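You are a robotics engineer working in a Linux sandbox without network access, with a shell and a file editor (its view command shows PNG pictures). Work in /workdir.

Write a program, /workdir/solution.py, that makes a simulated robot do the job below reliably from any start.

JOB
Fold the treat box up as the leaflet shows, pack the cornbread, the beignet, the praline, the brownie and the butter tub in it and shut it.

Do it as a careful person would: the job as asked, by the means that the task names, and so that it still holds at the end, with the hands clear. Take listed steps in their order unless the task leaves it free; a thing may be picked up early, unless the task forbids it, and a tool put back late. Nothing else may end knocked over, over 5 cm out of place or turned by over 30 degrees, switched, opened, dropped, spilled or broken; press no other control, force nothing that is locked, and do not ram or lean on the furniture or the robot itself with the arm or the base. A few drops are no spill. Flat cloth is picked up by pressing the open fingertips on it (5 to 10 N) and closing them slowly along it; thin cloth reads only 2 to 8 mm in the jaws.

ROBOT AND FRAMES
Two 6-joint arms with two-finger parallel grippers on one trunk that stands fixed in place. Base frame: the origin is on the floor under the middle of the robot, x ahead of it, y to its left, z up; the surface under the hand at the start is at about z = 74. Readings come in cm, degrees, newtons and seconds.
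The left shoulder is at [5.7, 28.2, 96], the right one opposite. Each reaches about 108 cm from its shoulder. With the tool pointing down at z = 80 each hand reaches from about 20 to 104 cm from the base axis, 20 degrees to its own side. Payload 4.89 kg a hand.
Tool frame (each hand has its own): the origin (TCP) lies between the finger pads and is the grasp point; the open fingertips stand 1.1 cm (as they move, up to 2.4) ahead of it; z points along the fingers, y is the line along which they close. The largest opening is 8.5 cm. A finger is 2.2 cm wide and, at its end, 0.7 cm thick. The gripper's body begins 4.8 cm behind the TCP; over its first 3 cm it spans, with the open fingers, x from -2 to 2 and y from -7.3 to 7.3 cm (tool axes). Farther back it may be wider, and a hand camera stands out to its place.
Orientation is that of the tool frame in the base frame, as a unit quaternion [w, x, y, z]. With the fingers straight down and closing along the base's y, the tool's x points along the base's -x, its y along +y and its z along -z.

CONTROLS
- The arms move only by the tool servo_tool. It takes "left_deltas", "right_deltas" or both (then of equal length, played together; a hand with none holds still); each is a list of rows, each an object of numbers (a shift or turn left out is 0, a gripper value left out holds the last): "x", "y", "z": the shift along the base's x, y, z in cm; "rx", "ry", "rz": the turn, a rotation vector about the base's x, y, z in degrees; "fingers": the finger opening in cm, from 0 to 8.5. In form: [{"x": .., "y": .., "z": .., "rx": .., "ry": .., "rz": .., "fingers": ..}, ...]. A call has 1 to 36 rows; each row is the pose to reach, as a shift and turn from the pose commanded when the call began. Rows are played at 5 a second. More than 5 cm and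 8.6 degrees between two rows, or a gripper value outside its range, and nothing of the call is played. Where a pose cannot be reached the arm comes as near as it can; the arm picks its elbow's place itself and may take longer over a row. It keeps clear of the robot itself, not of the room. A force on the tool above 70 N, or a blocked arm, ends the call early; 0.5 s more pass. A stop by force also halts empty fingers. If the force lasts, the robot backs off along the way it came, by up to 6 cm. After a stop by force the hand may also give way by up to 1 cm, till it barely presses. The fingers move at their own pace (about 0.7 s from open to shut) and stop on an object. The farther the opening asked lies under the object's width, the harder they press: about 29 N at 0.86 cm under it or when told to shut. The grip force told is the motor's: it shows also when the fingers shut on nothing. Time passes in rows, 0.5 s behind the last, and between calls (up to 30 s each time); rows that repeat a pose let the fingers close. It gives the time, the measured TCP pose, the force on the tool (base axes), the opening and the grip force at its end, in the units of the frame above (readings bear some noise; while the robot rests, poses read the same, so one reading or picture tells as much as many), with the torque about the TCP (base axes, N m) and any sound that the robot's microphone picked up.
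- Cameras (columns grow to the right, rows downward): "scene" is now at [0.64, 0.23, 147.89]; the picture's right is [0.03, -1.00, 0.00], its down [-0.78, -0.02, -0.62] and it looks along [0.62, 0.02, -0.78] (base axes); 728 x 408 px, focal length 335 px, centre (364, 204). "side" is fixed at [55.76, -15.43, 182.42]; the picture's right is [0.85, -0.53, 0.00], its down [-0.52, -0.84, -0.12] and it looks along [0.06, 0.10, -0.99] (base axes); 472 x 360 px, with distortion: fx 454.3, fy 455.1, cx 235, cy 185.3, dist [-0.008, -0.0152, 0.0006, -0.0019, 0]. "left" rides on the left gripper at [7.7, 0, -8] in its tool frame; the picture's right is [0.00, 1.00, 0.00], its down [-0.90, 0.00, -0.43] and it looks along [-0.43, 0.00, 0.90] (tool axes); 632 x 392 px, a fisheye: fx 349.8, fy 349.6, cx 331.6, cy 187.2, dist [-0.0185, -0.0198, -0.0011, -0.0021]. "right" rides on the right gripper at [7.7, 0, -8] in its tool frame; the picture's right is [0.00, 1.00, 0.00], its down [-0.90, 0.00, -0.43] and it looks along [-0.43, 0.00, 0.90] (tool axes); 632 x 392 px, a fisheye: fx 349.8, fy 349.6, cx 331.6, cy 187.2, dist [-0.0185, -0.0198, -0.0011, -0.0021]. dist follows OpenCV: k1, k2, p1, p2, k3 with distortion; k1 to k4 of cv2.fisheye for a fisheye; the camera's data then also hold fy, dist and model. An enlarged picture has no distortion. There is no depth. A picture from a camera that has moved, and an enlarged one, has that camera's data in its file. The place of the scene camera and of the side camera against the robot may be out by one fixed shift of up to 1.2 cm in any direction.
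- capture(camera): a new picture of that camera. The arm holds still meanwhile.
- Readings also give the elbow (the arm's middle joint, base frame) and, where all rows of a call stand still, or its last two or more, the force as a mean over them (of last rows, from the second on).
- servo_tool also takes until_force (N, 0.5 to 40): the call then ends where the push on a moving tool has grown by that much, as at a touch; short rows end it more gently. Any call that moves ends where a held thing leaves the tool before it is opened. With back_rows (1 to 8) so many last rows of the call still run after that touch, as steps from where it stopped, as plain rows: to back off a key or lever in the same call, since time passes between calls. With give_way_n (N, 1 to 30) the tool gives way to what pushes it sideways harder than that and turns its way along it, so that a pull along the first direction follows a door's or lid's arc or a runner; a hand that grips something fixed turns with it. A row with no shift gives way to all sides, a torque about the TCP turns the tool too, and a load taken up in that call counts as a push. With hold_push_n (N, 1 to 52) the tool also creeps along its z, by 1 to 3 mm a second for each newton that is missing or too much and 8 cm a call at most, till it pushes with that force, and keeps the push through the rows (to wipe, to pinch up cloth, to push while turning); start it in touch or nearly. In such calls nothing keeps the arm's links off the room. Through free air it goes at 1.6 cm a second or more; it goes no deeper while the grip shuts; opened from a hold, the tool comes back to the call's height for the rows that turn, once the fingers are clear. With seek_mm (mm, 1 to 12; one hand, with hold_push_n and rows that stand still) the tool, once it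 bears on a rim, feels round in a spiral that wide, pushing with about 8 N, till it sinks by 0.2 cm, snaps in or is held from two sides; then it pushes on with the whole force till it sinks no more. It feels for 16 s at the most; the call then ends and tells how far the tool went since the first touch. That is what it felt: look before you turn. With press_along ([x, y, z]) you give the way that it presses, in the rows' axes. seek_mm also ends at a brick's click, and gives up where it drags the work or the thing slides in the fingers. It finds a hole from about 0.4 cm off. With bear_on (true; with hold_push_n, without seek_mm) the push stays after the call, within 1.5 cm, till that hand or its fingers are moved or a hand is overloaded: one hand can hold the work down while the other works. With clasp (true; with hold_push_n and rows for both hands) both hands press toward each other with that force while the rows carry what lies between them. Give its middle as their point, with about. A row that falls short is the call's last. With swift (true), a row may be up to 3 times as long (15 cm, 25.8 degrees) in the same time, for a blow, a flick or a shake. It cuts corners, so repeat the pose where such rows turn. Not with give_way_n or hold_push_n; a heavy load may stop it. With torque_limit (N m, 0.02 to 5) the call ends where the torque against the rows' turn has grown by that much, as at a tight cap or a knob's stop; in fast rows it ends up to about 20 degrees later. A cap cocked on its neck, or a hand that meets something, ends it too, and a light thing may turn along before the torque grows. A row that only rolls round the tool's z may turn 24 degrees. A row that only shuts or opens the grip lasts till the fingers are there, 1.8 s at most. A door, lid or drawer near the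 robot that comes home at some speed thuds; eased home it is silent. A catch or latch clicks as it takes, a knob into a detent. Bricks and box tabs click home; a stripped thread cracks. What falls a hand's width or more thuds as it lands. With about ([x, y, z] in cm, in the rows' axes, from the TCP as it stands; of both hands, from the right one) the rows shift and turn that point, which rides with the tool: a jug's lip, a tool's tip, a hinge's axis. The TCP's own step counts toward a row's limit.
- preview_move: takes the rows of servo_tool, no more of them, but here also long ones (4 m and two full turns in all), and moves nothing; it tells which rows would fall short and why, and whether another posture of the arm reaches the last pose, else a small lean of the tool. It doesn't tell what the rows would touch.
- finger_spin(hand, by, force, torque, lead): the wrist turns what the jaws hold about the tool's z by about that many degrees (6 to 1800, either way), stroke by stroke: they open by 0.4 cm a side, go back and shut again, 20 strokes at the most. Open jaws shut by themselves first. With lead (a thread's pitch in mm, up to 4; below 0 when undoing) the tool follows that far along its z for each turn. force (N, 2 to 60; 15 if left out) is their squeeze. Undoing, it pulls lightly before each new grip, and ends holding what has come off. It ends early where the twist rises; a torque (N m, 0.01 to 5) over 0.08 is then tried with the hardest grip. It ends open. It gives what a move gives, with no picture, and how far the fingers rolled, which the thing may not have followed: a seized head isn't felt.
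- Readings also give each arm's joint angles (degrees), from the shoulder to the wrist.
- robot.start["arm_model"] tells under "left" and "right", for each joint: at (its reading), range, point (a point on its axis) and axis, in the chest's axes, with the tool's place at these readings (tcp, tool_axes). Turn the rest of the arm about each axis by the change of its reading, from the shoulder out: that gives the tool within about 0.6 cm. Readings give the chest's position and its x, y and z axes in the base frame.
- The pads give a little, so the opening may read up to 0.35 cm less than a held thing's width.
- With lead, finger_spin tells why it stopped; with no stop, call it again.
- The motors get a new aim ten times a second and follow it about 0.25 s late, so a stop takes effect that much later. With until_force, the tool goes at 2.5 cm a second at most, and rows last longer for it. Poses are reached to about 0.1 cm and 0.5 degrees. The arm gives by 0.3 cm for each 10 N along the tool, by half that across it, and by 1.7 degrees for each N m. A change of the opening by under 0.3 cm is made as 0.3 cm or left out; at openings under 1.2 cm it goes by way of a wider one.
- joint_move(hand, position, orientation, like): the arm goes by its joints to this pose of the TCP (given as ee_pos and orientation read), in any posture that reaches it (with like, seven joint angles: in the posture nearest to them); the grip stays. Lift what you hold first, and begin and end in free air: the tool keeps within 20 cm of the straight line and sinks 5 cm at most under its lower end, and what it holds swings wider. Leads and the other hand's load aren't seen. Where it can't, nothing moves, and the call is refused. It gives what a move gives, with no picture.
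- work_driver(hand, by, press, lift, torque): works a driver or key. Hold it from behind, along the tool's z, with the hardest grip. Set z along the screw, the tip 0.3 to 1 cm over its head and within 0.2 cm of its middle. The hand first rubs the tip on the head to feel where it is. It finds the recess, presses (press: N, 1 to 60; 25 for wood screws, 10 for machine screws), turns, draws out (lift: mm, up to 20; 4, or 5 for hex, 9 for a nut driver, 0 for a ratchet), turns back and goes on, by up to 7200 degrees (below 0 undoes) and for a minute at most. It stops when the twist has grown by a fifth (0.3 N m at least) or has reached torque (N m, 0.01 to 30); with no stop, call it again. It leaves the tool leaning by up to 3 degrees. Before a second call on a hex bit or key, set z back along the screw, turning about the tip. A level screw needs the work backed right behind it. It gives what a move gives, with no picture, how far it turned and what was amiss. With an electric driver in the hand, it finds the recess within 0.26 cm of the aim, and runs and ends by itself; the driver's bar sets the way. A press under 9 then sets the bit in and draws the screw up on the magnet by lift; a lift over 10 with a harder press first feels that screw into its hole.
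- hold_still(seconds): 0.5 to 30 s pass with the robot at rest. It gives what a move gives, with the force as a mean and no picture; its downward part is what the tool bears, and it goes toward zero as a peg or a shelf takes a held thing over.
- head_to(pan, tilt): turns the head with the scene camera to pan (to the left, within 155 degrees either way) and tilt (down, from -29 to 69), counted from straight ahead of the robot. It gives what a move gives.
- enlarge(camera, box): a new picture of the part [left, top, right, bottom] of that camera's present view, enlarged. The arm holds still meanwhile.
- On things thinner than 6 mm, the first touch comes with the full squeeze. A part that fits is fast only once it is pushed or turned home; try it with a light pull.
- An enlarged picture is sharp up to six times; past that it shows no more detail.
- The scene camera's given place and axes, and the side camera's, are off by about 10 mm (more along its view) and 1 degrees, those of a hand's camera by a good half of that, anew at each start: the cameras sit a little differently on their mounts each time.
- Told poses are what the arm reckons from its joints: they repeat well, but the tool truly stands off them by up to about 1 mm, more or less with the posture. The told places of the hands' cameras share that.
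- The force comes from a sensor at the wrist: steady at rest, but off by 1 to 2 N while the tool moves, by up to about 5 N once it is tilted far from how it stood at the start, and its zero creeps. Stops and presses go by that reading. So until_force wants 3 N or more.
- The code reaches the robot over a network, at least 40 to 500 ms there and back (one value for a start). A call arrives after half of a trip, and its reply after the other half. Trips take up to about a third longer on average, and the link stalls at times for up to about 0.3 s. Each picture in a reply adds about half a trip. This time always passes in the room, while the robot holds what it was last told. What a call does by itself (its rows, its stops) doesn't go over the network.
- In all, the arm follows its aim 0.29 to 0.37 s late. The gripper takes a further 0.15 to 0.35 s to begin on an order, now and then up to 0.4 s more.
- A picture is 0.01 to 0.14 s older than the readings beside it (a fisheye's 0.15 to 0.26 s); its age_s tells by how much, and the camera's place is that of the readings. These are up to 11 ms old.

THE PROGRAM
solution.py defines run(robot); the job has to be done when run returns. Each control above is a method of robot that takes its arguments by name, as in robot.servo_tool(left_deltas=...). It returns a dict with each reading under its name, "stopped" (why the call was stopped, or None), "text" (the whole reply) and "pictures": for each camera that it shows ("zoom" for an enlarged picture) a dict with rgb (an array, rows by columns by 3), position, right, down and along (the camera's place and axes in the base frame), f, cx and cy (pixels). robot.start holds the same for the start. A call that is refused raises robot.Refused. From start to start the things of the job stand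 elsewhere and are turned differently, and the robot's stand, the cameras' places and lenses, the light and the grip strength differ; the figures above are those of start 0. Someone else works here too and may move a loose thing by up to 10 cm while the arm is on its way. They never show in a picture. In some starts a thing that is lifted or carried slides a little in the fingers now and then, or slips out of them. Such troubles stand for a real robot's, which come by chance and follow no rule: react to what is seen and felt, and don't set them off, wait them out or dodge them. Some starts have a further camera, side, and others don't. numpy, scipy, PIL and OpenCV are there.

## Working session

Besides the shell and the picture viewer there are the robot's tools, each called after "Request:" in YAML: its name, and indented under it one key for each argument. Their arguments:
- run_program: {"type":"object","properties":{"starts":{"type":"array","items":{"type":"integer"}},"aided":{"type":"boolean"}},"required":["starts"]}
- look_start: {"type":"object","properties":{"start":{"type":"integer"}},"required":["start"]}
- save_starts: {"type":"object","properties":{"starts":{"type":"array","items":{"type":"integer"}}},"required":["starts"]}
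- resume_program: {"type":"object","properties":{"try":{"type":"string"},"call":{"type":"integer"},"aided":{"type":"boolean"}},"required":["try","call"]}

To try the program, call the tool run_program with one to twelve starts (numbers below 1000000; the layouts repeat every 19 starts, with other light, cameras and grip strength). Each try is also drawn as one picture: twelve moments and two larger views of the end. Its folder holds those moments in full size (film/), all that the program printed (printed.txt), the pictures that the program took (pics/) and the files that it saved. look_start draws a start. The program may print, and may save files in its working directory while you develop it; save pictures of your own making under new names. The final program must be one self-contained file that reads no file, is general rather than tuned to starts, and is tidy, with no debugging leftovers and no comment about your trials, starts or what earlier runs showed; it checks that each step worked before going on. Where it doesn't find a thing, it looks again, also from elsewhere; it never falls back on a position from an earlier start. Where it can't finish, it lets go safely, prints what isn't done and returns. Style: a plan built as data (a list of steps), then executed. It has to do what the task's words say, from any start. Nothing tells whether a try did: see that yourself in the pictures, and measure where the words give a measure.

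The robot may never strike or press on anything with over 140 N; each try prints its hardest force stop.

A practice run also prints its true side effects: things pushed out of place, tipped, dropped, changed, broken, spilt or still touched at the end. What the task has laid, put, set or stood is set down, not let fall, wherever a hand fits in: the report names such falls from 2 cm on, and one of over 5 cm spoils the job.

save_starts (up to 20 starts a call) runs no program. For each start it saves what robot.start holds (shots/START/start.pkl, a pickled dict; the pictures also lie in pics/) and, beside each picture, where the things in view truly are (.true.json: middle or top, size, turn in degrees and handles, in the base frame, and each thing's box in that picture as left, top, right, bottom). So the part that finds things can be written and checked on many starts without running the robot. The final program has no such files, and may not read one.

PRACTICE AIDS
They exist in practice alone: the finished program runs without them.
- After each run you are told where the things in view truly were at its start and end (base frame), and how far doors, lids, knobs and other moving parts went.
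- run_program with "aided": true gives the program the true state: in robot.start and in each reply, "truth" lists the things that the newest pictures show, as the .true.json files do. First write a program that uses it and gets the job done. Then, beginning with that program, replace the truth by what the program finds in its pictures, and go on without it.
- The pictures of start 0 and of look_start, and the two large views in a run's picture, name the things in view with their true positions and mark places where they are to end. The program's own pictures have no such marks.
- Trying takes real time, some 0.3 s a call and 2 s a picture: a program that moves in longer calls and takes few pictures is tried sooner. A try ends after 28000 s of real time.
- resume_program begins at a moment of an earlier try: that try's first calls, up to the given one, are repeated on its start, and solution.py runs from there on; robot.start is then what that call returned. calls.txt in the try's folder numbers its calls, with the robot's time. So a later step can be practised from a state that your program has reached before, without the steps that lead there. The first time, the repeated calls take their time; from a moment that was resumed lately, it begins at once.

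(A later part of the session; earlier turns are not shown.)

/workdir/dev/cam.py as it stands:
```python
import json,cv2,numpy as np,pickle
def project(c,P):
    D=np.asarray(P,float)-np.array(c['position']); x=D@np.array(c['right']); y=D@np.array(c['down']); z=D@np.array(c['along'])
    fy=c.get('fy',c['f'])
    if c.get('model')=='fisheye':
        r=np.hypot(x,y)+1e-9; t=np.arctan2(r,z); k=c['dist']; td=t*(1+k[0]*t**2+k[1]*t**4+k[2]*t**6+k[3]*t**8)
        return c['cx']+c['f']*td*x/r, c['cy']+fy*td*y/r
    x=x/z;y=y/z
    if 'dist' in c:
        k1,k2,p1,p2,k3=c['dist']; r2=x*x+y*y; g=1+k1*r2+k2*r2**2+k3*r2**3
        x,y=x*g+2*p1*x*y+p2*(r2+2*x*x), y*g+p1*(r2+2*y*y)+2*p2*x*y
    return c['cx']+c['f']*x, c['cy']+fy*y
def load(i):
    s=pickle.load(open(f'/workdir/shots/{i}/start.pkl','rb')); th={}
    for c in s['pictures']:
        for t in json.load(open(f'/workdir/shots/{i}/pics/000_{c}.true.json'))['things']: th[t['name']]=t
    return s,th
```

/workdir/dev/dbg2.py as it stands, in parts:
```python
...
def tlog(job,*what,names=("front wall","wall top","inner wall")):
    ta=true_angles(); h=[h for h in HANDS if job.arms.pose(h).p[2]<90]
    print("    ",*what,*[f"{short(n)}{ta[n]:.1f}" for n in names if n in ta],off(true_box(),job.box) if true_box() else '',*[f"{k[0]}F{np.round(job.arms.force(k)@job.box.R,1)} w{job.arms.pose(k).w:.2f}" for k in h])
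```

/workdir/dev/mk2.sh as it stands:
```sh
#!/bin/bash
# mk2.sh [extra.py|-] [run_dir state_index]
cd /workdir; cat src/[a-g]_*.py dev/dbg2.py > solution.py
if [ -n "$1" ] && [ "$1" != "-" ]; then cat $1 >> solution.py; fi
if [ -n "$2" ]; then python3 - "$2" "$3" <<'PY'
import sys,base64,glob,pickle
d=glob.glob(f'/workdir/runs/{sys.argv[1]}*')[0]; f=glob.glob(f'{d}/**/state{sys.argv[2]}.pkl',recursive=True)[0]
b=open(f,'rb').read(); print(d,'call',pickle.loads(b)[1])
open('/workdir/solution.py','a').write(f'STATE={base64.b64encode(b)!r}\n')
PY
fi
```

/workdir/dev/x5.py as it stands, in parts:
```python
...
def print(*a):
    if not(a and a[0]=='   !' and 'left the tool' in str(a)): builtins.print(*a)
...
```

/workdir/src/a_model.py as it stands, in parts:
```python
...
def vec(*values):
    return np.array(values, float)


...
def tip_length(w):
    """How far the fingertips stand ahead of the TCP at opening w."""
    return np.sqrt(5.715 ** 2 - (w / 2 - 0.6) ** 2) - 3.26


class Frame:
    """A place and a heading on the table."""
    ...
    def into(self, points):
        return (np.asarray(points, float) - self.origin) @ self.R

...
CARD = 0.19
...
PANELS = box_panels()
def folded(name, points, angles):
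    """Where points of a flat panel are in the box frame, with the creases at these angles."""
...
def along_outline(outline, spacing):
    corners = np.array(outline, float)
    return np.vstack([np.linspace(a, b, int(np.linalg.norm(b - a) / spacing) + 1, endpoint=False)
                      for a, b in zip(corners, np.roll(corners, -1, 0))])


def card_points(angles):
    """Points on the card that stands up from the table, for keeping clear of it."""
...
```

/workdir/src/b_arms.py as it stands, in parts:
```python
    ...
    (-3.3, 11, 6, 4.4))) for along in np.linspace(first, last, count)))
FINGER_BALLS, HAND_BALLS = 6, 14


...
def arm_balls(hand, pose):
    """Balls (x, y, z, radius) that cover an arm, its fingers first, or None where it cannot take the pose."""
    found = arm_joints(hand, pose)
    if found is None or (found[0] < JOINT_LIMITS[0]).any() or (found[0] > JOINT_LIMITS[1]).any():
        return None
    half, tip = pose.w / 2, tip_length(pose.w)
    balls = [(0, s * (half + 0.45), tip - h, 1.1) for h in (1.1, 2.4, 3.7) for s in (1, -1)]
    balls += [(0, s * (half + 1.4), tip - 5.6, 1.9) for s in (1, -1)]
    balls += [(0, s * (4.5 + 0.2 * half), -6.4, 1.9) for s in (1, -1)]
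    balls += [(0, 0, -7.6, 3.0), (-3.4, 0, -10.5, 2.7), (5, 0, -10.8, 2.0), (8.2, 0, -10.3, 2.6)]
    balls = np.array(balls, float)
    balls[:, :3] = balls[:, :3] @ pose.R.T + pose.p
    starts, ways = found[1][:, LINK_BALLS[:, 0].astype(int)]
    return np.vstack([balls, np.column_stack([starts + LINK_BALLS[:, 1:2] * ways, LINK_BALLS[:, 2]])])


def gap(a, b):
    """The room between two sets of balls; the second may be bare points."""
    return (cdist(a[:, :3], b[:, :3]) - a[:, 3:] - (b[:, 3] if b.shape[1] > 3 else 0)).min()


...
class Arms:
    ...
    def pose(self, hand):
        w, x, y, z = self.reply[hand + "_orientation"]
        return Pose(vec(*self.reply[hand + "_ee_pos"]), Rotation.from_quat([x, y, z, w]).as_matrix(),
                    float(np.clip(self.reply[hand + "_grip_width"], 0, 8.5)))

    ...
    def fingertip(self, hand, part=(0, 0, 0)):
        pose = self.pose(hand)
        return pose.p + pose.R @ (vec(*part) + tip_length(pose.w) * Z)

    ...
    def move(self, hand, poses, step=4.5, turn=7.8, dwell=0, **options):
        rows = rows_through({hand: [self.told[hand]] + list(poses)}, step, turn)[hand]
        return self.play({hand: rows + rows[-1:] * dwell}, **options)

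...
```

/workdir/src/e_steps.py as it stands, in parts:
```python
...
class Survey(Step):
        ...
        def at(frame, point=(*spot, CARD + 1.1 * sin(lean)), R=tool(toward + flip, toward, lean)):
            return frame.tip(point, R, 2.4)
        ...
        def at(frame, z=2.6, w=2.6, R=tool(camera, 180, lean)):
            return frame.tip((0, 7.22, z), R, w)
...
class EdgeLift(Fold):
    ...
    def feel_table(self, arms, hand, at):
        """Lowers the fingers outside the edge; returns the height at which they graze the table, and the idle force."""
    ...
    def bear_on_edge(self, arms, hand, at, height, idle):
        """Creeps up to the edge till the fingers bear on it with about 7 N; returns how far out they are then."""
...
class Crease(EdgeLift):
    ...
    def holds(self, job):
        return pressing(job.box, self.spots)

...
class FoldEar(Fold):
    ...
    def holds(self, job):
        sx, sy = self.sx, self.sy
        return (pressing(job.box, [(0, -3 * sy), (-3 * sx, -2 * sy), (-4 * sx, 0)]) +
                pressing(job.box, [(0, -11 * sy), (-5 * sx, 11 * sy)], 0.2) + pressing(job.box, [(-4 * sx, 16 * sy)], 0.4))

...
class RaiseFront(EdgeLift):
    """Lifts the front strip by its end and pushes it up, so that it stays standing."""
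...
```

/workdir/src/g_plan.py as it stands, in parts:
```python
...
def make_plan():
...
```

Request:
resume_program:
  try: "067_start40"
  call: 88
  aided: true

```text
start 40: the program ran to its end; ended at 428 s after 105 calls; force stops 0; side effects: none; picture: runs/071_start40/film.png
truly, at the start (base frame, cm): treat box middle [31.5, -30.3, 74.1], turned -177.0 degrees; cornbread middle [26.6, 13.5, 75.9], turned -84.0 degrees; treat box inside top [31.5, -30.4, 74.2], turned -177.0 degrees; beignet middle [27.1, -2.5, 76.0], turned -85.0 degrees; praline middle [34.9, 9.7, 75.7], turned -68.0 degrees; brownie middle [26.8, 5.5, 75.8], turned -94.0 degrees; butter tub middle [35.2, 1.7, 75.9], turned -88.0 degrees; box leaflet middle [51.9, 10.5, 87.3], turned -90.0 degrees; treat box left back ear middle [43.4, -39.7, 74.1], turned to 0.0 degrees (shut 90.0, open 0.0); treat box left side middle [42.8, -29.6, 74.1], turned to -0.0 degrees (shut 90.0, open 0.0); treat box left lid wing middle [43.1, -49.9, 74.1], turned to 0.0 degrees (shut 90.0, open 0.0); teal cutting board middle [30.8, 5.6, 74.4], turned -88.0 degrees; treat box left front ear middle [42.1, -19.5, 74.1], turned to -0.0 degrees (shut 90.0, open 0.0); treat box back wall middle [32.1, -40.4, 74.1], turned to -0.0 degrees (shut 90.0, open 0.0); treat box lid middle [32.7, -50.2, 74.1], turned to 0.0 degrees (shut 90.0, open 0.0); treat box front wall middle [30.9, -20.1, 74.1], turned to -0.0 degrees (shut 90.0, open 0.0)
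truly, at the end (base frame, cm): treat box middle [38.2, -29.0, 74.2], turned -175.0 degrees; cornbread middle [26.6, 13.5, 75.9], turned -84.0 degrees; treat box inside top [38.2, -29.1, 74.3], turned -175.0 degrees; beignet middle [27.1, -2.5, 76.0], turned -85.0 degrees; praline middle [34.9, 9.7, 75.7], turned -68.0 degrees; brownie middle [26.8, 5.5, 75.8], turned -94.0 degrees; butter tub middle [35.2, 1.7, 75.9], turned -88.0 degrees; treat box left front ear middle [43.1, -21.3, 76.7], turned to 90.7 degrees (shut 90.0, open 0.0); treat box right front ear middle [31.8, -22.4, 76.9], turned to 91.0 degrees (shut 90.0, open 0.0); treat box left side middle [46.7, -28.2, 76.9], turned to 91.5 degrees (shut 90.0, open 0.0); treat box right back ear middle [33.1, -37.5, 77.0], turned to 74.2 degrees (shut 90.0, open 0.0); treat box left back ear middle [44.5, -35.6, 76.9], turned to 89.9 degrees (shut 90.0, open 0.0); treat box right side middle [29.6, -29.8, 76.9], turned to 88.5 degrees (shut 90.0, open 0.0); treat box front wall middle [37.2, -18.9, 74.1], turned to 0.3 degrees (shut 90.0, open 0.0); treat box back wall middle [39.2, -39.1, 74.2], turned to -2.3 degrees (shut 90.0, open 0.0); treat box lid middle [40.1, -48.9, 74.1], turned to 1.7 degrees (shut 90.0, open 0.0)
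truly, parts that move: treat box left back ear turns from 90 (shut) to 0 (open) degrees: 0 at the start, -66.2 to 153.4 on the way, 89.9 at the end; treat box left side turns from 90 (shut) to 0 (open) degrees: -0 at the start, -0 to 159.6 on the way, 91.5 at the end; treat box left lid wing turns from 90 (shut) to 0 (open) degrees: 0 at the start, 0 to 0.6 on the way, 0.5 at the end; treat box left front ear turns from 90 (shut) to 0 (open) degrees: -0 at the start, -66.3 to 154.6 on the way, 90.7 at the end; treat box back wall turns from 90 (shut) to 0 (open) degrees: -0 at the start, -21 to 0.1 on the way, -2.3 at the end; treat box lid turns from 90 (shut) to 0 (open) degrees: 0 at the start, -0.1 to 10.6 on the way, 1.7 at the end; treat box front wall turns from 90 (shut) to 0 (open) degrees: -0 at the start, -0 to 5.7 on the way, 0.3 at the end; treat box lid flap turns from 90 (shut) to 0 (open) degrees: 0 at the start, 0 to 0.2 on the way, 0.2 at the end
nfe104.3 ns91.2 [0.35 0.04]-0.3 lF[-0.2  0.7 -0.1] w0.84 rF[-3.1  0.9 20.1] w2.39
     153 129 nfe129.7 ns90.2 [0.35 0.04]-0.3 lF[ 0.1  0.6 -0.1] w0.84 rF[-3.   1.  20.2] w2.39
     154 152 nfe151.0 ns86.8 [0.35 0.04]-0.3 lF[-0.1  0.4 -0.1] w0.84 rF[-3.   1.  20.1] w2.39
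     155 160 nfe155.3 ns77.7 [0.35 0.04]-1.3 lF[ 0.5 -0.2 -0. ] w0.80 rF[-2.9  1.2 20.1] w2.44
     156 wait nfe155.7 ns78.4 [0.35 0.04]-1.3 lF[ 0.2 -0.4 -0. ] w0.67 rF[-2.7  1.3 20. ] w2.44
     157 out nfe91.1 ns79.0 [0.35 0.04]-1.3 lF[-0.1  0.1 -0.3] w0.63 rF[-2.8  1.3 20.5] w2.44
     158 beside nfe91.1 ns79.0 [0.35 0.04]-1.3 lF[-0.  -0.2 -0.2] w0.63 rF[-2.5  1.6 19.6] w2.44
     159 pushed nfe91.1 ns88.5 [0.35 0.04]-1.3 lF[-0.4  0.1 -0.1] w0.63 rF[-2.5  1.2 19.9] w2.44
     160 end nfe91.1 ns88.5 [0.35 0.04]-1.3 lF[-0.2  0.2 -0.8] w0.63 rF[-2.2  0.7 19.5] w2.44
   saw [-0.06 -0.04]+0.1 m0.99/874 ns89/88 nfe88/91 nbe88/74
7 fold in the far front ear #165 t372
   stance 2.0 left cam80 lean7@-180 hold [ -0. -11.] cam-90 lean25@-90
   held [ 0.12 -0.08 -0.07] [-0.23, -0.09, -0.05] [-0.04  0.05]-0.1
     172 grip ffe-11.3 fs90.5 [-0.04  0.05]-0.1 lF[0.2 0.5 0.4] w0.63 rF[-0.6  1.  20.1] w2.52
     173 13 ffe10.2 fs91.5 [-0.04  0.05]-0.1 lF[ 0.2  0.6 -0. ] w0.63 rF[-0.7  0.6 21.1] w2.52
     174 36 ffe33.5 fs91.5 [-0.04  0.05]-0.1 lF[0.4 0.6 0.3] w0.63 rF[-0.8  0.6 21. ] w2.52
     175 59 ffe57.0 fs91.5 [-0.04  0.05]-0.1 lF[0.2 0.8 0.3] w0.63 rF[-0.7  0.6 21. ] w2.52
     176 83 ffe79.9 fs91.4 [-0.04  0.05]-0.1 lF[-0.   0.7  0.2] w0.63 rF[-0.6  0.7 21.1] w2.52
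     177 106 ffe103.1 fs90.8 [-0.04  0.05]-0.1 lF[-0.2  1.1  0.2] w0.63 rF[-0.6  0.7 21.1] w2.52
     178 129 ffe126.2 fs89.3 [-0.04  0.05]-0.1 lF[-0.1  0.7  0.3] w0.63 rF[-0.7  0.6 21.1] w2.52
     179 152 ffe148.2 fs87.1 [-0.04  0.05]-0.1 lF[-0.7  0.7  0. ] w0.63 rF[-0.6  0.6 21. ] w2.52
     180 160 ffe154.5 fs85.3 [-0.04  0.05]-0.1 lF[-0.8 -1.4  0.2] w0.76 rF[-0.6  0.7 21.1] w2.52
     181 wait ffe154.6 fs85.4 [-0.04  0.05]-0.1 lF[-1.  -1.5  0.4] w0.71 rF[-0.6  0.8 21. ] w2.52
     182 out ffe90.7 fs85.9 [-0.04  0.05]-0.1 lF[ 0.3 -0.2 -0.3] w0.63 rF[-0.4  0.5 20.7] w2.52
     183 beside ffe90.7 fs85.9 [-0.04  0.05]-0.1 lF[-0.1  0.   0.4] w0.63 rF[-0.8  0.7 20.9] w2.52
     184 pushed ffe90.7 fs91.5 [-0.04  0.05]-0.1 lF[3.9 0.5 0.2] w0.61 rF[-1.1  0.8 21.3] w2.52
     185 end ffe90.7 fs91.5 [-0.04  0.05]-0.1 lF[-0.3  0.1 -0.3] w0.63 rF[-1.3  1.1 20.6] w2.52
   saw [-0.07 -0.07]+0.3 m1.00/771 fs92/92 ffe88/91 nbe88/74
ALL DONE t426
```

```bash
cd /workdir; head -36 runs/071_start40/printed.txt
```

```text
4 fold in the near back ear #88 t202
   stance 0.5 right cam80 lean13@-0 hold [0. 3.] cam60 lean25@60
   held [ 0.07 -0.09 -0.11] [0.17, 0.1, -0.09] [0.06 0.11]+0.6
     95 grip nbe-12.1 ns92.0 [0.06 0.11]+0.6 lF[-1.1  1.4 19.2] w2.56 rF[-0.6  0.2  1.2] w0.61
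     96 13 nbe8.3 ns94.2 [0.06 0.11]+0.6 lF[-1.1  0.9 18.7] w2.60 rF[-0.7  0.   1.1] w0.61
     97 36 nbe23.5 ns104.1 [0.06 0.11]+0.6 lF[ 0.1  1.1 20.7] w2.52 rF[-3.6 -3.7  4.9] w0.71
     98 59 nbe38.8 ns109.4 [0.16 0.21]+0.6 lF[ 2.   4.8 21.2] w2.56 rF[ -5.9 -15.6  11.4] w1.24
     99 83 nbe52.6 ns107.2 [0.35 0.72]+1.6 lF[ 4.7 13.6 21.7] w2.60 rF[ -8.2 -30.8  22.1] w1.55
     101 106 nbe83.4 ns91.4 [0.31 2.12]+4.6 lF[-2.   2.7 20.7] w2.52 rF[3.3 3.8 5.6] w0.88
     102 129 nbe112.2 ns87.9 [0.31 2.12]+4.6 lF[-2.   2.5 20.4] w2.52 rF[4.  4.9 6.6] w0.84
     103 152 nbe145.5 ns86.0 [0.41 2.02]+4.6 lF[-2.2  1.8 20.4] w2.52 rF[1.  3.6 2.1] w0.76
     104 160 nbe147.5 ns83.2 [0.31 2.02]+4.6 lF[-2.4  1.2 20.3] w2.52 rF[7.7 0.2 1. ] w1.15
     105 wait nbe147.4 ns83.3 [0.31 2.02]+4.6 lF[-2.7  1.2 20.4] w2.52 rF[7.5 0.4 0.9] w1.15
     107 out nbe74.1 ns82.9 [0.82 1.73]+8.6 lF[ 0.1 -2.5 20.1] w2.48 rF[-0.   0.1  0.8] w0.76
     108 beside nbe74.1 ns82.9 [0.81 1.83]+8.6 lF[ 0.4 -0.3 18.8] w2.48 rF[-0.5 -0.   1.3] w0.76
     109 pushed nbe74.1 ns82.9 [0.81 1.83]+8.6 lF[ 1.  -0.6 18.9] w2.48 rF[-0.4  0.5  1.4] w0.76
     110 end nbe74.1 ns82.9 [0.81 1.83]+8.6 lF[ 1.8 -0.9 18.3] w2.48 rF[-0.6  0.1  0.8] w0.76
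   saw [-0.09 -0.11]-0.4 m1.00/751 ns82/83 nbe88/74
5 fold in the far back ear #115 t258
   stance 2.0 right cam-80 lean0@-180 hold [ 0. 11.] cam-120 lean38@60
   held [ 0.09 -0.03 -0.14] [-0.02, 0.15, -0.04] [0.09 0.11]+0.4
     122 grip fbe-11.6 fs92.4 [0.09 0.11]+0.4 lF[-3.4  2.1 19.8] w2.48 rF[-0.1  0.3  0.2] w0.63
     123 13 fbe10.5 fs92.4 [0.09 0.11]+0.4 lF[-3.2  2.2 19.7] w2.48 rF[-0.   0.4  0.3] w0.63
     124 36 fbe33.1 fs93.1 [0.09 0.11]+0.4 lF[-3.3  2.1 19.8] w2.48 rF[-0.2  0.3  0.4] w0.63
     125 59 fbe55.5 fs93.0 [0.09 0.11]+0.4 lF[-3.2  2.  19.7] w2.48 rF[-0.   0.1  0.7] w0.63
     126 83 fbe79.1 fs91.6 [0.09 0.11]+0.4 lF[-3.2  2.  19.7] w2.48 rF[0.  0.1 0.5] w0.63
     127 106 fbe101.8 fs91.0 [0.09 0.11]+0.4 lF[-3.2  2.  19.7] w2.48 rF[-0.5 -0.2  0.6] w0.63
     128 129 fbe125.2 fs89.6 [0.09 0.11]+0.4 lF[-3.2  1.9 19.7] w2.48 rF[-0.6 -0.4  0.5] w0.63
     129 152 fbe146.3 fs86.1 [0.09 0.11]+0.4 lF[-3.1  1.8 19.7] w2.48 rF[-0.8  0.1  0.4] w0.63
     130 160 fbe153.4 fs85.6 [0.09 0.11]+0.4 lF[-3.   1.9 19.8] w2.48 rF[-0.8  0.4  0. ] w0.63
     131 wait fbe153.4 fs85.6 [0.09 0.11]+0.4 lF[-2.9  1.8 19.7] w2.48 rF[-0.8  0.3  0.2] w0.63
     132 out fbe89.9 fs85.6 [0.09 0.11]+0.4 lF[-2.7  1.6 19.6] w2.48 rF[-0.2  0.6 -0.1] w0.63
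     133 beside fbe89.9 fs85.6 [0.09 0.11]+0.4 lF[-1.3  1.9 19.6] w2.48 rF[-0.2  0.3  0.4] w0.63
     134 pushed fbe89.9 fs91.5 [-0.01  0.12]-0.6 lF[-1.8  1.  19.4] w2.44 rF[3.3 0.2 0.2] w0.63
     135 end fbe89.9 fs91.5 [-0.01  0.12]-0.6 lF[-1.1  0.7 18.9] w2.44 rF[-0.7  0.3  0.3] w0.63
   saw [-0.06 -0.07]+0.3 m1.00/788 fs92/92 fbe88/90 nbe88/74
```

```bash
cd /workdir; cat dev/fake2.py; python3 - <<'EOF'
import pickle
L=pickle.load(open('dev/layouts.pkl','rb'))
print(type(L)); 
for k in (list(L) if isinstance(L,dict) else range(len(L)))[:2]: print(L[k])
EOF
```

```text
"dry run without physics or pictures"
import sys,json,time,io,contextlib; sys.path.insert(0,'/workdir/dev')
from cam import load
import os; os.chdir('/tmp')
exec(open('/workdir/solution.py').read())
L=pickle.load(open('/workdir/dev/layouts.pkl','rb')); CUR={}
class Fake:
    Refused=RuntimeError
    def __init__(s,i):
        st,th=load(i); s.start=dict(st); s.t=0; CUR.update(i=i,th=th)
        s.P={h:(vec(*st[h+'_ee_pos']),DOWN,8.5) for h in HANDS}
    def rep(s,stop=None):
        r=dict(s.start); r['t']=s.t; r['text']='as much as was asked' if stop else ''; r['stopped']=stop
        for h,(p,R,w) in s.P.items():
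            q=Rotation.from_matrix(R).as_quat(); r[h+'_ee_pos']=p; r[h+'_orientation']=[q[3],*q[:3]]; r[h+'_grip_width']=w; r[h+'_finger_force']=3.5
        return r
    def servo_tool(s,**kw):
        touch=kw.get('until_force')==4
        for h in HANDS:
            rows=kw.get(h+'_deltas')
            if not rows: continue
            A=np.array([[r[k] for k in('x','y','z','rx','ry','rz')] for r in rows]); A=np.vstack([np.zeros(6),A])
            assert len(rows)<=36 and np.linalg.norm(np.diff(A[:,:3],axis=0),axis=1).max()<=5.0
            Rs=Rotation.from_rotvec(np.radians(A[:,3:])); assert np.degrees((Rs[1:]*Rs[:-1].inv()).magnitude()).max()<=8.6
            f=0.6 if touch else 1
            p,R,w=s.P[h]; s.P[h]=(p+f*A[-1,:3],turned(f*A[-1,3:])@R,rows[-1]['fingers']); n=len(rows)
        s.t+=n*.2+.9
        return s.rep('touch' if touch else None)
    def capture(s,**kw): s.t+=.5; return s.rep()
    def hold_still(s,seconds): s.t+=seconds+.3; return s.rep()
    enlarge=head_to=capture
class Outline:
    def __init__(s,*a): pass
    def match(s,*a): LASTM[:]=1,999; return 1
    def calibrate(s,b): return b
    def fit(s,b,a,u): return b,{**dict.fromkeys(u,0),**a}
class Pic:
    card=blue=warm=0; border=lambda *a:0
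Job.picture=lambda s,c:Pic()
fit_table=lambda p,t,b:t; find_in_box=lambda p,food,box,t:moved(box,food.slot); find_table=lambda p:Frame(*L[CUR['i']]['table']); find_box=lambda *a:Frame(*L[CUR['i']]['box']); find_board=lambda *a:Frame(*L[CUR['i']]['board'])
search=lambda v,f,a,*k:(a,0); refine=lambda p,r,f,a:a
find_foods=lambda p,names,*a:{n:vec(*CUR['th'][n]['centre']) for n in names}
def fit_food(p,food,a,r):
    t=CUR['th'][[n for n in FOODS if FOODS[n] is food][0]]; return Frame(a.origin,t['yaw']),1
EdgeLift.bear_on_edge=lambda s,*a:s.length-0.3
K=[0]
def _f(s,h): K[0]+=1; return vec(0,0,5.0)
Arms.force=_f
EdgeLift.feel_table=lambda s,*a:(0.0,vec(0,0,0))
wrapm(LockFront,'attempt',lambda r,s,job:setattr(job.arms,'clicks',2))
zoom=lambda *a:0
def one(i):
    t=time.time(); SEEN.clear(); N[0]=0; b=io.StringIO()
    with contextlib.redirect_stdout(b): run(Fake(i))
    out=[]; 
    for l in b.getvalue().splitlines():
        if l[0].isdigit(): step=l.split()[0]
        elif not any(w in l for w in('saw','survey','grip')) or len(sys.argv)>2:
            if 'hover' in l and 'score1.' in l and 'lean0' in l: continue
            out.append(step+':'+' '.join(l.split()))
    return f"L{i} cpu{time.time()-t:.0f} calls{N[0]} "+' | '.join(out)
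from multiprocessing import Pool
with Pool(2) as p:
    for r in p.imap(one,eval(sys.argv[1])): print(r,flush=True)
<class 'dict'>
{'box': (array([ 77.2, -12.7,  74. ]), 13.0), 'table': (array([35.3,  6.3, 74. ]), 45), 'board': (array([47.2773592 , 10.47863348, 74.        ]), 44.0)}
{'box': (array([ 37.8, -20. ,  74. ]), 28.0), 'table': (array([19.7, 21.5, 74. ]), 0), 'board': (array([31.0902562 , 11.87902589, 74.        ]), 4.0)}
```

```bash
cd /workdir; ls dev/src_v1; ls runs | sed 's/_start.*//' | uniq | tr '\n' ' '; grep -n "class EdgeLift" -A62 runs/057_*/solution.py 2>/dev/null | head -5; for r in 045 050 053 056 059; do d=$(ls -d runs/${r}_* | head -1); echo $d; grep -h -A3 "front wall #" runs/${r}_*/printed.txt | grep -c "fw[0-9]/"; done; d=$(ls -d runs/059_*|head -1); grep -n "def feel_table" -A44 $d/solution.py
```

```text
a_model.py
b_arms.py
c_vision.py
d_job.py
e_steps.py
f_pack.py
g_plan.py
002 003 004 005 006 007 008 009 010 011 012 013 014 015 016 017 018 019 020 021 022 023 024 025 026 027 028 029 030 031 032 033 034 035 036 037 038 039 040 041 042 043 044 045 046 047 048 049 050 051 052 053 054 055 056 057 058 059 061 062 063 064 065 066 067 068 069 070 071 1042:class EdgeLift(Fold):
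1043-    """A fold that begins by lifting a flat panel with the friction of shut fingers on its free edge.
1044-
1045-    The poses are functions of (outward, height), counted from the panel's crease.
1046-    The lifted panel resists with at least so many newtons.
runs/045_start5
0
runs/050_start5
0
runs/053_start3
0
runs/056_start3
0
runs/059_start19
0
1101:    def feel_table(self, arms, hand, at):
1102-        """Lowers the fingers outside the edge; returns the height at which they graze the table, and the idle force."""
1103-        outside = self.length + 0.7
1104-        arms.move(hand, [at(outside, 2), at(outside, 0.6)], dwell=2)
1105-        idle = arms.force(hand)
1106-        for height in (0.05, -0.1, -0.25, -0.4):
1107-            arms.move(hand, [at(outside, height)], step=0.15, dwell=3)
1108-            push = (arms.force(hand) - idle)[2]
1109-            if push > 2:
1110-                return height + 0.03 * (push - 0.8), idle
1111-        return -0.3, idle
1112-
1113-    def bear_on_edge(self, arms, hand, at, height, idle):
1114-        """Creeps up to the edge till the fingers bear on it with about 7 N; returns how far out they are then."""
1115-        outward, edge = unit(at(1, 0).p - at(0, 0).p), self.length
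1116-        arms.move(hand, [at(edge + 0.6, height), at(edge, height)], step=0.3, dwell=2)
1117-        while edge > self.length - 1.2:
1118-            push = (arms.force(hand) - idle) @ outward
1119-            if push > 6:
1120-                return edge
1121-            edge -= np.clip((7.5 - push) * 0.045, 0.08, 0.3)
1122-            arms.move(hand, [at(edge, height)], dwell=2)
1123-        return None
1124-
1125-    def lift(self, arms, hand, at, path, ajar):
1126-        """Pries the panel up a little, so that it stays ajar, then leads its edge along a path from where it lay."""
1127-        length = self.length
1128-        if ajar:
1129-            return arms.move(hand, [at(length + 0.7, 0.6)] + [at(length - 0.3 + out, up - 0.4) for out, up in path])
1130-        for _ in range(4):
1131-            height, idle = self.feel_table(arms, hand, at)
1132-            edge = self.bear_on_edge(arms, hand, at, height, idle)
1133-            if edge:
1134-                rises = vec(0.07, 0.17, 0.35, 0.55, 0.78, 1, 1) * 1.15 * np.sqrt(length)
1135-                pry = [at(edge - length + np.sqrt(length ** 2 - rise ** 2), height + rise) for rise in rises]
1136-                arms.move(hand, pry + [at(length + 0.6, up) for up in (0.8 * rises[-1], 0.9, height + 0.2)])
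1137-                edge = self.bear_on_edge(arms, hand, at, height + 0.2, idle)
1138-            arms.move(hand, [at((edge or length - 0.3) + out, up - 0.4) for out, up in path], dwell=2)
1139-            if np.linalg.norm(arms.force(hand) - idle) > self.resists:
1140-                return
1141-            arms.move(hand, [raised(arms.told[hand], 1), at(length + 0.7, 4)])
1142-        raise Trouble("the card's edge slips off the fingers")
1143-
1144-
1145-class Crease(EdgeLift):
```

```bash
cd /workdir; for r in 043 044 045 046 047 048 049 050 051 052 053 054 055 056 057 058 059; do for d in runs/${r}_*; do x=$(grep -h -A4 "^8 fold up the front" $d/printed.txt | grep -o "fw[0-9-]*/[0-9-]*" | tr '\n' ' '); [ -n "$x" ] && echo $d $x; done; done; grep -n "def feel_table" -A40 dev/src_v1/e_steps.py
```

```text
runs/048_start3 fw44/42
runs/048_start5 fw20/16 fw40/39
runs/055_start12 fw2/-0 fw2/-0
runs/055_start14 fw2/-0
runs/055_start3 fw4/0 fw46/44
runs/058_start12 fw2/0
182:    def feel_table(self, arms, hand, at):
183-        """Lowers the fingers outside the edge; returns the height at which they graze the table, and the idle force."""
184-        outside = self.length + 0.7
185-        arms.move(hand, [at(outside, 2), at(outside, 0.6)], dwell=2)
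186-        idle = arms.force(hand)
187-        if not arms.move(hand, [at(outside, -0.5)], step=0.12, until_force=3):
188-            return -0.3, idle
189-        return (arms.told[hand].p - at(0, 0).p)[2] + 0.03 * ((arms.force(hand) - idle)[2] - 0.8), idle
190-
191-    def bear_on_edge(self, arms, hand, at, height, idle):
192-        """Creeps up to the edge till the fingers bear on it with about 7 N; returns how far out they are then."""
193-        outward, edge = unit(at(1, 0).p - at(0, 0).p), self.length
194-        arms.move(hand, [at(edge + 0.6, height), at(edge, height)], step=0.3, dwell=2)
195-        while edge > self.length - 1.2:
196-            push = (arms.force(hand) - idle) @ outward
197-            if push > 6:
198-                return edge
199-            edge -= np.clip((7.5 - push) * 0.045, 0.08, 0.3)
200-            arms.move(hand, [at(edge, height)], dwell=2)
201-        return None
202-
203-    def lift(self, arms, hand, at, path, ajar):
204-        """Pries the panel up a little, so that it stays ajar, then leads its edge along a path from where it lay."""
205-        length = self.length
206-        if ajar:
207-            return arms.move(hand, [at(length + 0.7, 0.6)] + [at(length - 0.3 + out, up - 0.4) for out, up in path])
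208-        for _ in range(4):
209-            height, idle = self.feel_table(arms, hand, at)
210-            edge = self.bear_on_edge(arms, hand, at, height, idle)
211-            if edge is not None:
212-                rises = vec(0.07, 0.17, 0.35, 0.55, 0.78, 1, 1) * 1.15 * np.sqrt(length)
213-                pry = [at(edge - length + np.sqrt(length ** 2 - rise ** 2), height + rise) for rise in rises]
214-                arms.move(hand, pry + [at(length + 0.6, up) for up in (0.8 * rises[-1], 0.9, height + 0.2)])
215-                edge = self.bear_on_edge(arms, hand, at, height + 0.2, idle)
216-            if edge is not None:
217-                arms.move(hand, [at(edge + out, up - 0.4) for out, up in path], dwell=2)
218-                if np.linalg.norm(arms.force(hand) - idle) > 1.3:
219-                    return
220-            arms.move(hand, [raised(arms.told[hand], 1), at(length + 0.7, 4)])
221-        raise Trouble("the card's edge slips off the fingers")
222-
```

```bash
cd /workdir; cat > dev/x8.py <<'EOF'
def edit_plan(plan): return plan[:9]
ATTEMPTS=1
def work(self, job, hand, at):
    arms=job.arms; length=self.length
    def L(*w): tlog(job,*w,job.box.into(arms.fingertip(hand)),names=("wall top","inner wall"))
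    height, idle = self.feel_table(arms, hand, at)
    edge = self.bear_on_edge(arms, hand, at, height, idle); L('bear',round(edge,2),round(height,2))
    for rise in (0.1,0.2,0.35,0.5,0.7,0.9,1.2,1.6,2.0):
        arms.move(hand,[at(edge - length + np.sqrt(length ** 2 - rise ** 2), height + rise)],dwell=2); L(rise)
    raise SystemExit
RaiseFront.work=work
EOF
dev/mk2.sh dev/x8.py 067_start48 8
```

```text
/workdir/runs/067_start48 call 188
```

Request:
resume_program:
  try: "067_start48"
  call: 188
  aided: true

```text
start 48: the program ran to its end; ended at 427 s after 20 calls; force stops 0; side effects: treat box is still touched; treat box inner is still touched; picture: runs/072_start48/film.png
truly, at the start (base frame, cm): treat box middle [38.0, -29.3, 74.1], turned 158.0 degrees; cornbread middle [27.0, 15.6, 75.9], turned -88.0 degrees; treat box inside top [37.9, -29.4, 74.2], turned 158.0 degrees; beignet middle [26.3, -0.3, 76.0], turned -89.0 degrees; praline middle [35.0, 11.3, 75.7], turned -72.0 degrees; brownie middle [26.6, 7.6, 75.8], turned -98.0 degrees; butter tub middle [34.7, 3.3, 75.9], turned -92.0 degrees; box leaflet middle [51.9, 15.5, 87.3], turned -90.0 degrees; treat box left front ear middle [52.3, -24.1, 74.1], turned to -0.0 degrees (shut 90.0, open 0.0); teal cutting board middle [30.6, 7.5, 74.4], turned -92.0 degrees; treat box left side middle [48.4, -33.5, 74.1], turned to -0.0 degrees (shut 90.0, open 0.0); treat box inner wall middle [44.0, -14.5, 74.1], turned to -0.0 degrees (shut 90.0, open 0.0); treat box wall top middle [42.9, -17.1, 74.1], turned to -0.0 degrees (shut 90.0, open 0.0); treat box front wall middle [41.8, -19.8, 74.1], turned to -0.0 degrees (shut 90.0, open 0.0); treat box left back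 ear middle [44.6, -42.9, 74.1], turned to 0.0 degrees (shut 90.0, open 0.0); treat box right front ear middle [31.4, -15.6, 74.1], turned to -0.0 degrees (shut 90.0, open 0.0)
truly, at the end (base frame, cm): treat box middle [38.2, -28.1, 74.1], turned 179.0 degrees; cornbread middle [27.0, 15.6, 75.9], turned -88.0 degrees; treat box inside top [38.2, -28.3, 74.2], turned 179.0 degrees; beignet middle [26.3, -0.3, 76.0], turned -89.0 degrees; praline middle [35.0, 11.3, 75.7], turned -72.0 degrees; brownie middle [26.6, 7.6, 75.8], turned -98.0 degrees; butter tub middle [34.7, 3.3, 75.9], turned -92.0 degrees; treat box inner wall middle [38.5, -12.3, 75.2], turned to 9.3 degrees (shut 90.0, open 0.0); treat box left back ear middle [43.8, -35.4, 76.7], turned to 91.8 degrees (shut 90.0, open 0.0); treat box right back ear middle [32.5, -35.1, 76.7], turned to 92.5 degrees (shut 90.0, open 0.0); treat box back wall middle [38.1, -38.3, 74.1], turned to 0.1 degrees (shut 90.0, open 0.0); treat box wall top middle [38.4, -15.0, 74.3], turned to 9.4 degrees (shut 90.0, open 0.0); treat box left side middle [46.8, -28.3, 76.8], turned to 91.5 degrees (shut 90.0, open 0.0); treat box right side middle [29.7, -28.0, 76.8], turned to 91.4 degrees (shut 90.0, open 0.0); treat box front wall middle [38.4, -18.0, 74.2], turned to 1.2 degrees (shut 90.0, open 0.0); treat box left front ear middle [43.9, -21.0, 76.7], turned to 90.8 degrees (shut 90.0, open 0.0)
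truly, parts that move: treat box left front ear turns from 90 (shut) to 0 (open) degrees: -0 at the start, -0 to 90.9 on the way, 90.8 at the end; treat box left side turns from 90 (shut) to 0 (open) degrees: -0 at the start, -0 to 91.5 on the way, 91.5 at the end; treat box inner wall turns from 90 (shut) to 0 (open) degrees: -0 at the start, -0 to 9.3 on the way, 9.3 at the end; treat box wall top turns from 90 (shut) to 0 (open) degrees: -0 at the start, -0 to 9.4 on the way, 9.4 at the end; treat box front wall turns from 90 (shut) to 0 (open) degrees: -0 at the start, -0 to 1.2 on the way, 1.2 at the end; treat box left back ear turns from 90 (shut) to 0 (open) degrees: 0 at the start, 0 to 91.8 on the way, 91.8 at the end; treat box right front ear turns from 90 (shut) to 0 (open) degrees: -0 at the start, -0 to 91.2 on the way, 91.1 at the end; treat box right back ear turns from 90 (shut) to 0 (open) degrees: 92.5 at the start, 92.5 to 92.5 on the way, 92.5 at the end
8 fold up the front wall #188 t395
     bear 4.92 -0.03 [-0.02 19.65  0.19] wt0.6 iw-0.0 [-0.1 -0.1]-0.0 lF[ 1.   6.2 -0. ] w0.00 rF[-1.3 -0.8 19.9] w2.24
     0.1 [-0.02 19.64  0.19] wt0.6 iw-0.0 [-0.1 -0.1]-0.0 lF[1.  6.4 0.1] w0.00 rF[-1.2 -0.9 19.9] w2.24
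     0.2 [-0.03 19.63  0.28] wt0.6 iw0.4 [-0.1 -0.1]-0.0 lF[ 1.8  5.2 -0.9] w0.00 rF[-1.3 -1.  20. ] w2.24
     0.35 [-0.03 19.62  0.46] wt1.0 iw0.9 [-0.1 -0.1]-0.0 lF[ 2.   4.7 -0.9] w0.00 rF[-1.3 -1.2 19.9] w2.24
     0.5 [-0.01 19.6   0.63] wt1.8 iw1.7 [-0.1 -0.1]-0.0 lF[-0.3  5.1 -0.8] w0.00 rF[-1.2 -1.3 19.8] w2.24
     0.7 [-0.03 19.56  0.79] wt2.6 iw2.5 [-0.1 -0.1]-0.0 lF[-1.2  5.4 -0.7] w0.00 rF[-1.2 -1.4 19.8] w2.24
     0.9 [-0.03 19.54  1.07] wt4.2 iw4.1 [-0.1 -0.1]-0.0 lF[-0.2  6.2 -0.4] w0.00 rF[-1.2 -1.6 19.7] w2.24
     1.2 [-0.01 19.46  1.39] wt6.1 iw6.2 [-0.1 -0.1]-0.0 lF[-0.8  7.3  0.2] w0.00 rF[-1.1 -1.8 19.6] w2.24
     1.6 [-0.02 19.36  1.82] wt7.7 iw7.5 [-0.1 -0.1]-0.0 lF[2.  6.1 0.1] w0.00 rF[-1.2 -2.  19.7] w2.24
     2.0 [-0.03 19.25  2.14] wt9.4 iw9.3 [-0.1 -0.1]-0.0 lF[-0.2  6.8  0.1] w0.00 rF[-1.1 -2.1 19.6] w2.24
```

```bash
cd /workdir; cp -r src dev/src_v2; python3 - <<'EOF'
import re
p='src/b_arms.py'; s=open(p).read()
s=s.replace('''def gap(a, b):''','''def hand_balls(pose):
    """Smaller balls that follow the fingers and their linkage closely, and those of the gripper's body."""
    half, tip = pose.w / 2, tip_length(pose.w)
    joint, knuckle, crank = (half + 0.77, tip - 4.45), (half + 2.57, tip - 5.1), (5.55 + 0.17 * half, -6.35 - 0.56 * half)
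    balls = [(x, s * y, z, radius) for a, b, wide, radius in (
        ((half + 0.38, tip - 0.4), (half + 0.38, tip - 3.7), 0.7, 0.45), ((half + 0.9, tip - 2.4), joint, 0.8, 0.6),
        (joint, knuckle, 0.8, 0.6), (joint, (1.32, -7.75), 1.4, 0.6), (knuckle, crank, 0.6, 0.6), (crank, (3.06, -8.35), 0.6, 0.7))
        for y, z in np.linspace(a, b, 5) for x in (wide, -wide) for s in (1, -1)]
    balls = vec(*balls, *BODY_BALLS)
    return np.c_[balls[:, :3] @ pose.R.T + pose.p, balls[:, 3]]


def gap(a, b):''')
s=s.replace('''    balls += [(0, 0, -7.6, 3.0), (-3.4, 0, -10.5, 2.7), (5, 0, -10.8, 2.0), (8.2, 0, -10.3, 2.6)]
    balls = np.array(balls, float)
''','''    balls = vec(*balls, *BODY_BALLS)
''')
s=s.replace('''FINGER_BALLS, HAND_BALLS = 6, 14
''','''BODY_BALLS = [(0, 0, -7.6, 3.0), (-3.4, 0, -10.5, 2.7), (5, 0, -10.8, 2.0), (8.2, 0, -10.3, 2.6)]
FINGER_BALLS, HAND_BALLS = 6, 14
''')
open(p,'w').write(s)
EOF
cat src/[a-g]_*.py > /tmp/s.py; cat > /tmp/t.py <<'EOF'
exec(open('/tmp/s.py').read())
np.set_printoptions(precision=1,suppress=True,linewidth=220)
class J: pass
job=J(); job.box=Frame((0,0,0),0); job.angles={}
def dense(angles):
    pts=[]
    for name,panel in PANELS.items():
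        rim=along_outline(panel.outline,0.4)
        sp=folded(name,np.c_[rim,np.full(len(rim),CARD/2)],angles); pts.append(sp[sp[:,2]>0.8])
    return np.vstack(pts+[card_points(angles)])
for st in make_plan():
    if isinstance(st,Fold):
        if st.name in('fold in the near front ear','fold up the front wall','fold up the near wing','fold up the flap','fold up the near side','lift the lid off the table','shut the lid'):
            H=st.holds(job); now=dense(job.angles); ps=np.vstack([dense({**job.angles,**s}) for s in st.passes]); co=np.vstack([card_points({**job.angles,**s}) for s in st.passes])
            g=np.array([min(gap(hand_balls(h.poses[1]),now),gap(hand_balls(h.poses[1]),ps)) for h in H])
            print(st.name,len(H))
            if len(H)>=48:
                g=g.reshape(-1,12,4)
                for k in range(len(g)):
                    if st.name!='fold in the near front ear' or k<3:
                        print('  spot',np.round(H[48*k].poses[1].p[:2]+H[48*k].poses[1].R[:2,2]*2.4)); print(np.minimum(g[k].T,9))
            else: print(g)
        job.angles={**job.angles,**st.outcome}
EOF
python3 /tmp/t.py | head -90
```

```text
fold up the near side 96
  spot [ 2. -4.]
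[[ 3.2  2.2  1.3  1.7  2.5  2.8  3.2  2.8  2.5  1.7  1.3  2.2]
 [ 1.7  1.   0.6  1.6  1.7  1.   1.9  1.1  2.1  1.6  0.6  1. ]
 [ 1.7  1.   0.6  1.6  2.1  2.3  2.7  2.3  2.1  1.6  0.6  1. ]
 [ 0.2 -0.  -0.   1.2  1.3  0.8  1.   1.   1.2  1.6 -0.  -0. ]]
  spot [2. 4.]
[[ 3.2  2.2  1.3  1.7  2.5  2.8  3.2  2.8  2.5  1.7  1.3  2.2]
 [ 1.7  1.   0.6  1.6  2.1  1.1  1.9  1.   1.7  1.6  0.6  1. ]
 [ 1.7  1.   0.6  1.6  2.1  2.3  2.7  2.3  2.1  1.6  0.6  1. ]
 [ 0.2 -0.  -0.   1.6  1.2  1.   1.   0.8  1.3  1.2 -0.  -0. ]]
fold in the near front ear 288
  spot [ 0. -3.]
[[ 0.7  1.2  2.2  3.5  2.2  1.2  0.7  1.3  0.7  1.6  0.7  1.3]
 [ 0.2  1.5  1.4  3.   0.8  1.5  0.2  0.8  0.4  0.8  0.4  0.8]
 [ 0.2  1.5  2.4  3.5  2.4  1.5  0.2  0.8  0.4  0.8  0.4  0.8]
 [-0.4  0.8  1.4  2.8  0.9  0.8 -0.4 -0.1  0.  -0.4  0.  -0.1]]
  spot [ 3. -2.]
[[ 0.9  1.4  0.7  1.   1.9  2.5  1.3  0.7  1.3  1.   0.7  0.8]
 [ 0.6  0.3 -0.   0.8  1.2  0.6  0.8  0.4  0.2  0.8 -0.   0.1]
 [ 0.6  0.3 -0.   0.8  2.5  3.2  1.7  0.4  0.2  0.8 -0.   0.1]
 [-0.3 -0.3 -0.3  0.5  1.6  1.5  0.9  0.4 -0.1 -0.1 -0.3 -0.3]]
  spot [4. 0.]
[[ 1.4  0.6 -0.1  0.2  0.9  2.4  2.9  2.3  0.9  0.2 -0.1  0.6]
 [ 0.3 -0.1 -0.1  0.   1.5  0.8  0.6  0.9  1.5  0.  -0.1 -0.1]
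 [ 0.3 -0.1 -0.1  0.   1.5  3.   3.2  1.8  1.5  0.  -0.1 -0.1]
 [-0.2 -0.3 -0.4 -0.2  2.   1.1  1.3  1.3  0.5 -0.2 -0.4 -0.2]]
fold up the front wall 144
  spot [ 0. -4.]
[[ 0.5  0.5  1.3  2.5  1.3  0.5  0.5  1.   0.3  0.7  0.3  1. ]
 [-0.3  0.6  0.8  2.7  0.8  0.6 -0.3  0.3  0.5 -0.1  0.5  0.3]
 [-0.3  0.6  2.1  2.7  2.1  0.6 -0.3  0.3  0.5 -0.1  0.5  0.3]
 [-0.1  0.8  1.4  2.6  1.4  0.8 -0.1 -0.2 -0.2 -0.4 -0.2 -0.2]]
  spot [ 0. -3.]
[[ 0.7  1.2  2.2  3.5  2.2  1.2  0.7  1.3  0.7  1.6  0.7  1.3]
 [ 0.2  1.5  0.8  3.   0.8  1.5  0.2  0.8  0.4  0.8  0.4  0.8]
 [ 0.2  1.5  2.4  3.5  2.4  1.5  0.2  0.8  0.4  0.8  0.4  0.8]
 [-0.4  0.8  1.1  2.6  1.1  0.8 -0.4 -0.1  0.  -0.4  0.  -0.1]]
  spot [ 0. -2.]
[[1.4 2.1 3.2 3.7 3.2 2.1 1.4 1.9 1.6 2.6 1.6 1.9]
 [1.1 1.5 1.2 3.5 1.2 1.5 1.1 1.6 0.8 1.5 0.8 1.6]
 [1.1 2.4 2.4 3.5 2.4 2.4 1.1 1.6 0.8 1.5 0.8 1.6]
 [0.4 0.8 0.9 2.7 0.9 0.8 0.4 0.7 0.7 0.4 0.7 0.7]]
fold up the near wing 144
  spot [  2. -17.]
[[ 2.7  1.7  1.2  1.9  3.   3.2  4.   3.5  2.1  1.4  1.4  2.3]
 [ 1.4  0.7  0.6  2.3  1.1  2.1  2.7  1.6  2.5  1.2  0.5  1.3]
 [ 1.4  0.7  0.9  2.3  2.9  2.7  3.4  3.2  2.5  1.2  0.5  1.3]
 [ 0.3 -0.   0.6  1.8  1.1  1.6  1.8  1.4  1.6  0.9 -0.   0.2]]
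  spot [  2. -20.]
[[ 2.7  1.7  1.   1.4  2.1  3.2  3.9  3.2  2.1  1.4  1.   1.7]
 [ 1.4  0.7  0.4  1.4  1.1  2.7  2.5  2.   2.4  1.2  0.4  0.7]
 [ 1.4  0.7  0.4  1.4  2.4  2.7  3.4  2.7  2.4  1.2  0.4  0.7]
 [ 0.3 -0.1 -0.1  1.5  1.6  1.6  1.6  1.5  1.6  0.9 -0.1 -0.1]]
  spot [  2. -23.]
[[ 2.7  1.8  1.   1.4  2.1  3.2  3.9  3.2  2.1  1.4  1.   1.7]
 [ 1.4  0.7  0.4  1.2  2.4  2.   2.5  2.7  2.4  1.4  0.4  0.7]
 [ 1.4  0.7  0.4  1.2  2.4  2.7  3.4  2.7  2.4  1.4  0.4  0.7]
 [ 0.3 -0.1 -0.1  0.9  1.6  1.5  1.6  1.6  1.6  1.6 -0.1 -0.1]]
fold up the flap 144
  spot [  0. -15.]
[[3.3 3.5 3.4 4.2 3.4 3.5 3.3 3.9 3.7 3.4 3.7 3.9]
 [2.8 1.7 1.3 3.4 1.3 1.7 2.8 2.5 1.5 1.8 1.5 2.5]
 [2.8 2.6 2.6 3.4 2.6 2.6 2.8 3.4 2.8 3.  2.8 3.4]
 [2.1 1.6 1.2 2.  1.2 1.6 2.1 1.6 1.6 1.7 1.6 1.6]]
  spot [  0. -17.]
[[3.3 3.6 2.9 3.6 2.9 3.6 3.3 2.9 3.2 3.1 3.2 2.9]
 [3.1 2.5 1.  3.4 1.  2.5 3.1 2.3 1.9 2.8 1.9 2.3]
 [3.1 2.5 2.6 3.9 2.6 2.5 3.1 2.3 2.2 3.  2.2 2.3]
 [1.4 1.1 0.9 2.7 0.9 1.1 1.4 1.6 1.2 1.8 1.2 1.6]]
  spot [  0. -19.]
[[1.6 2.3 2.8 3.3 2.8 2.3 1.6 1.3 1.8 2.6 1.8 1.3]
 [1.4 2.5 0.8 2.6 0.8 2.5 1.4 0.7 0.9 1.7 0.9 0.7]
 [1.4 2.5 2.1 3.5 2.1 2.5 1.4 0.7 0.9 1.7 0.9 0.7]
 [1.1 1.1 1.5 2.7 1.5 1.1 1.1 0.  0.  0.5 0.  0. ]]
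lift the lid off the table 2
[0.2 0.2]
shut the lid 1
[0.2]
```

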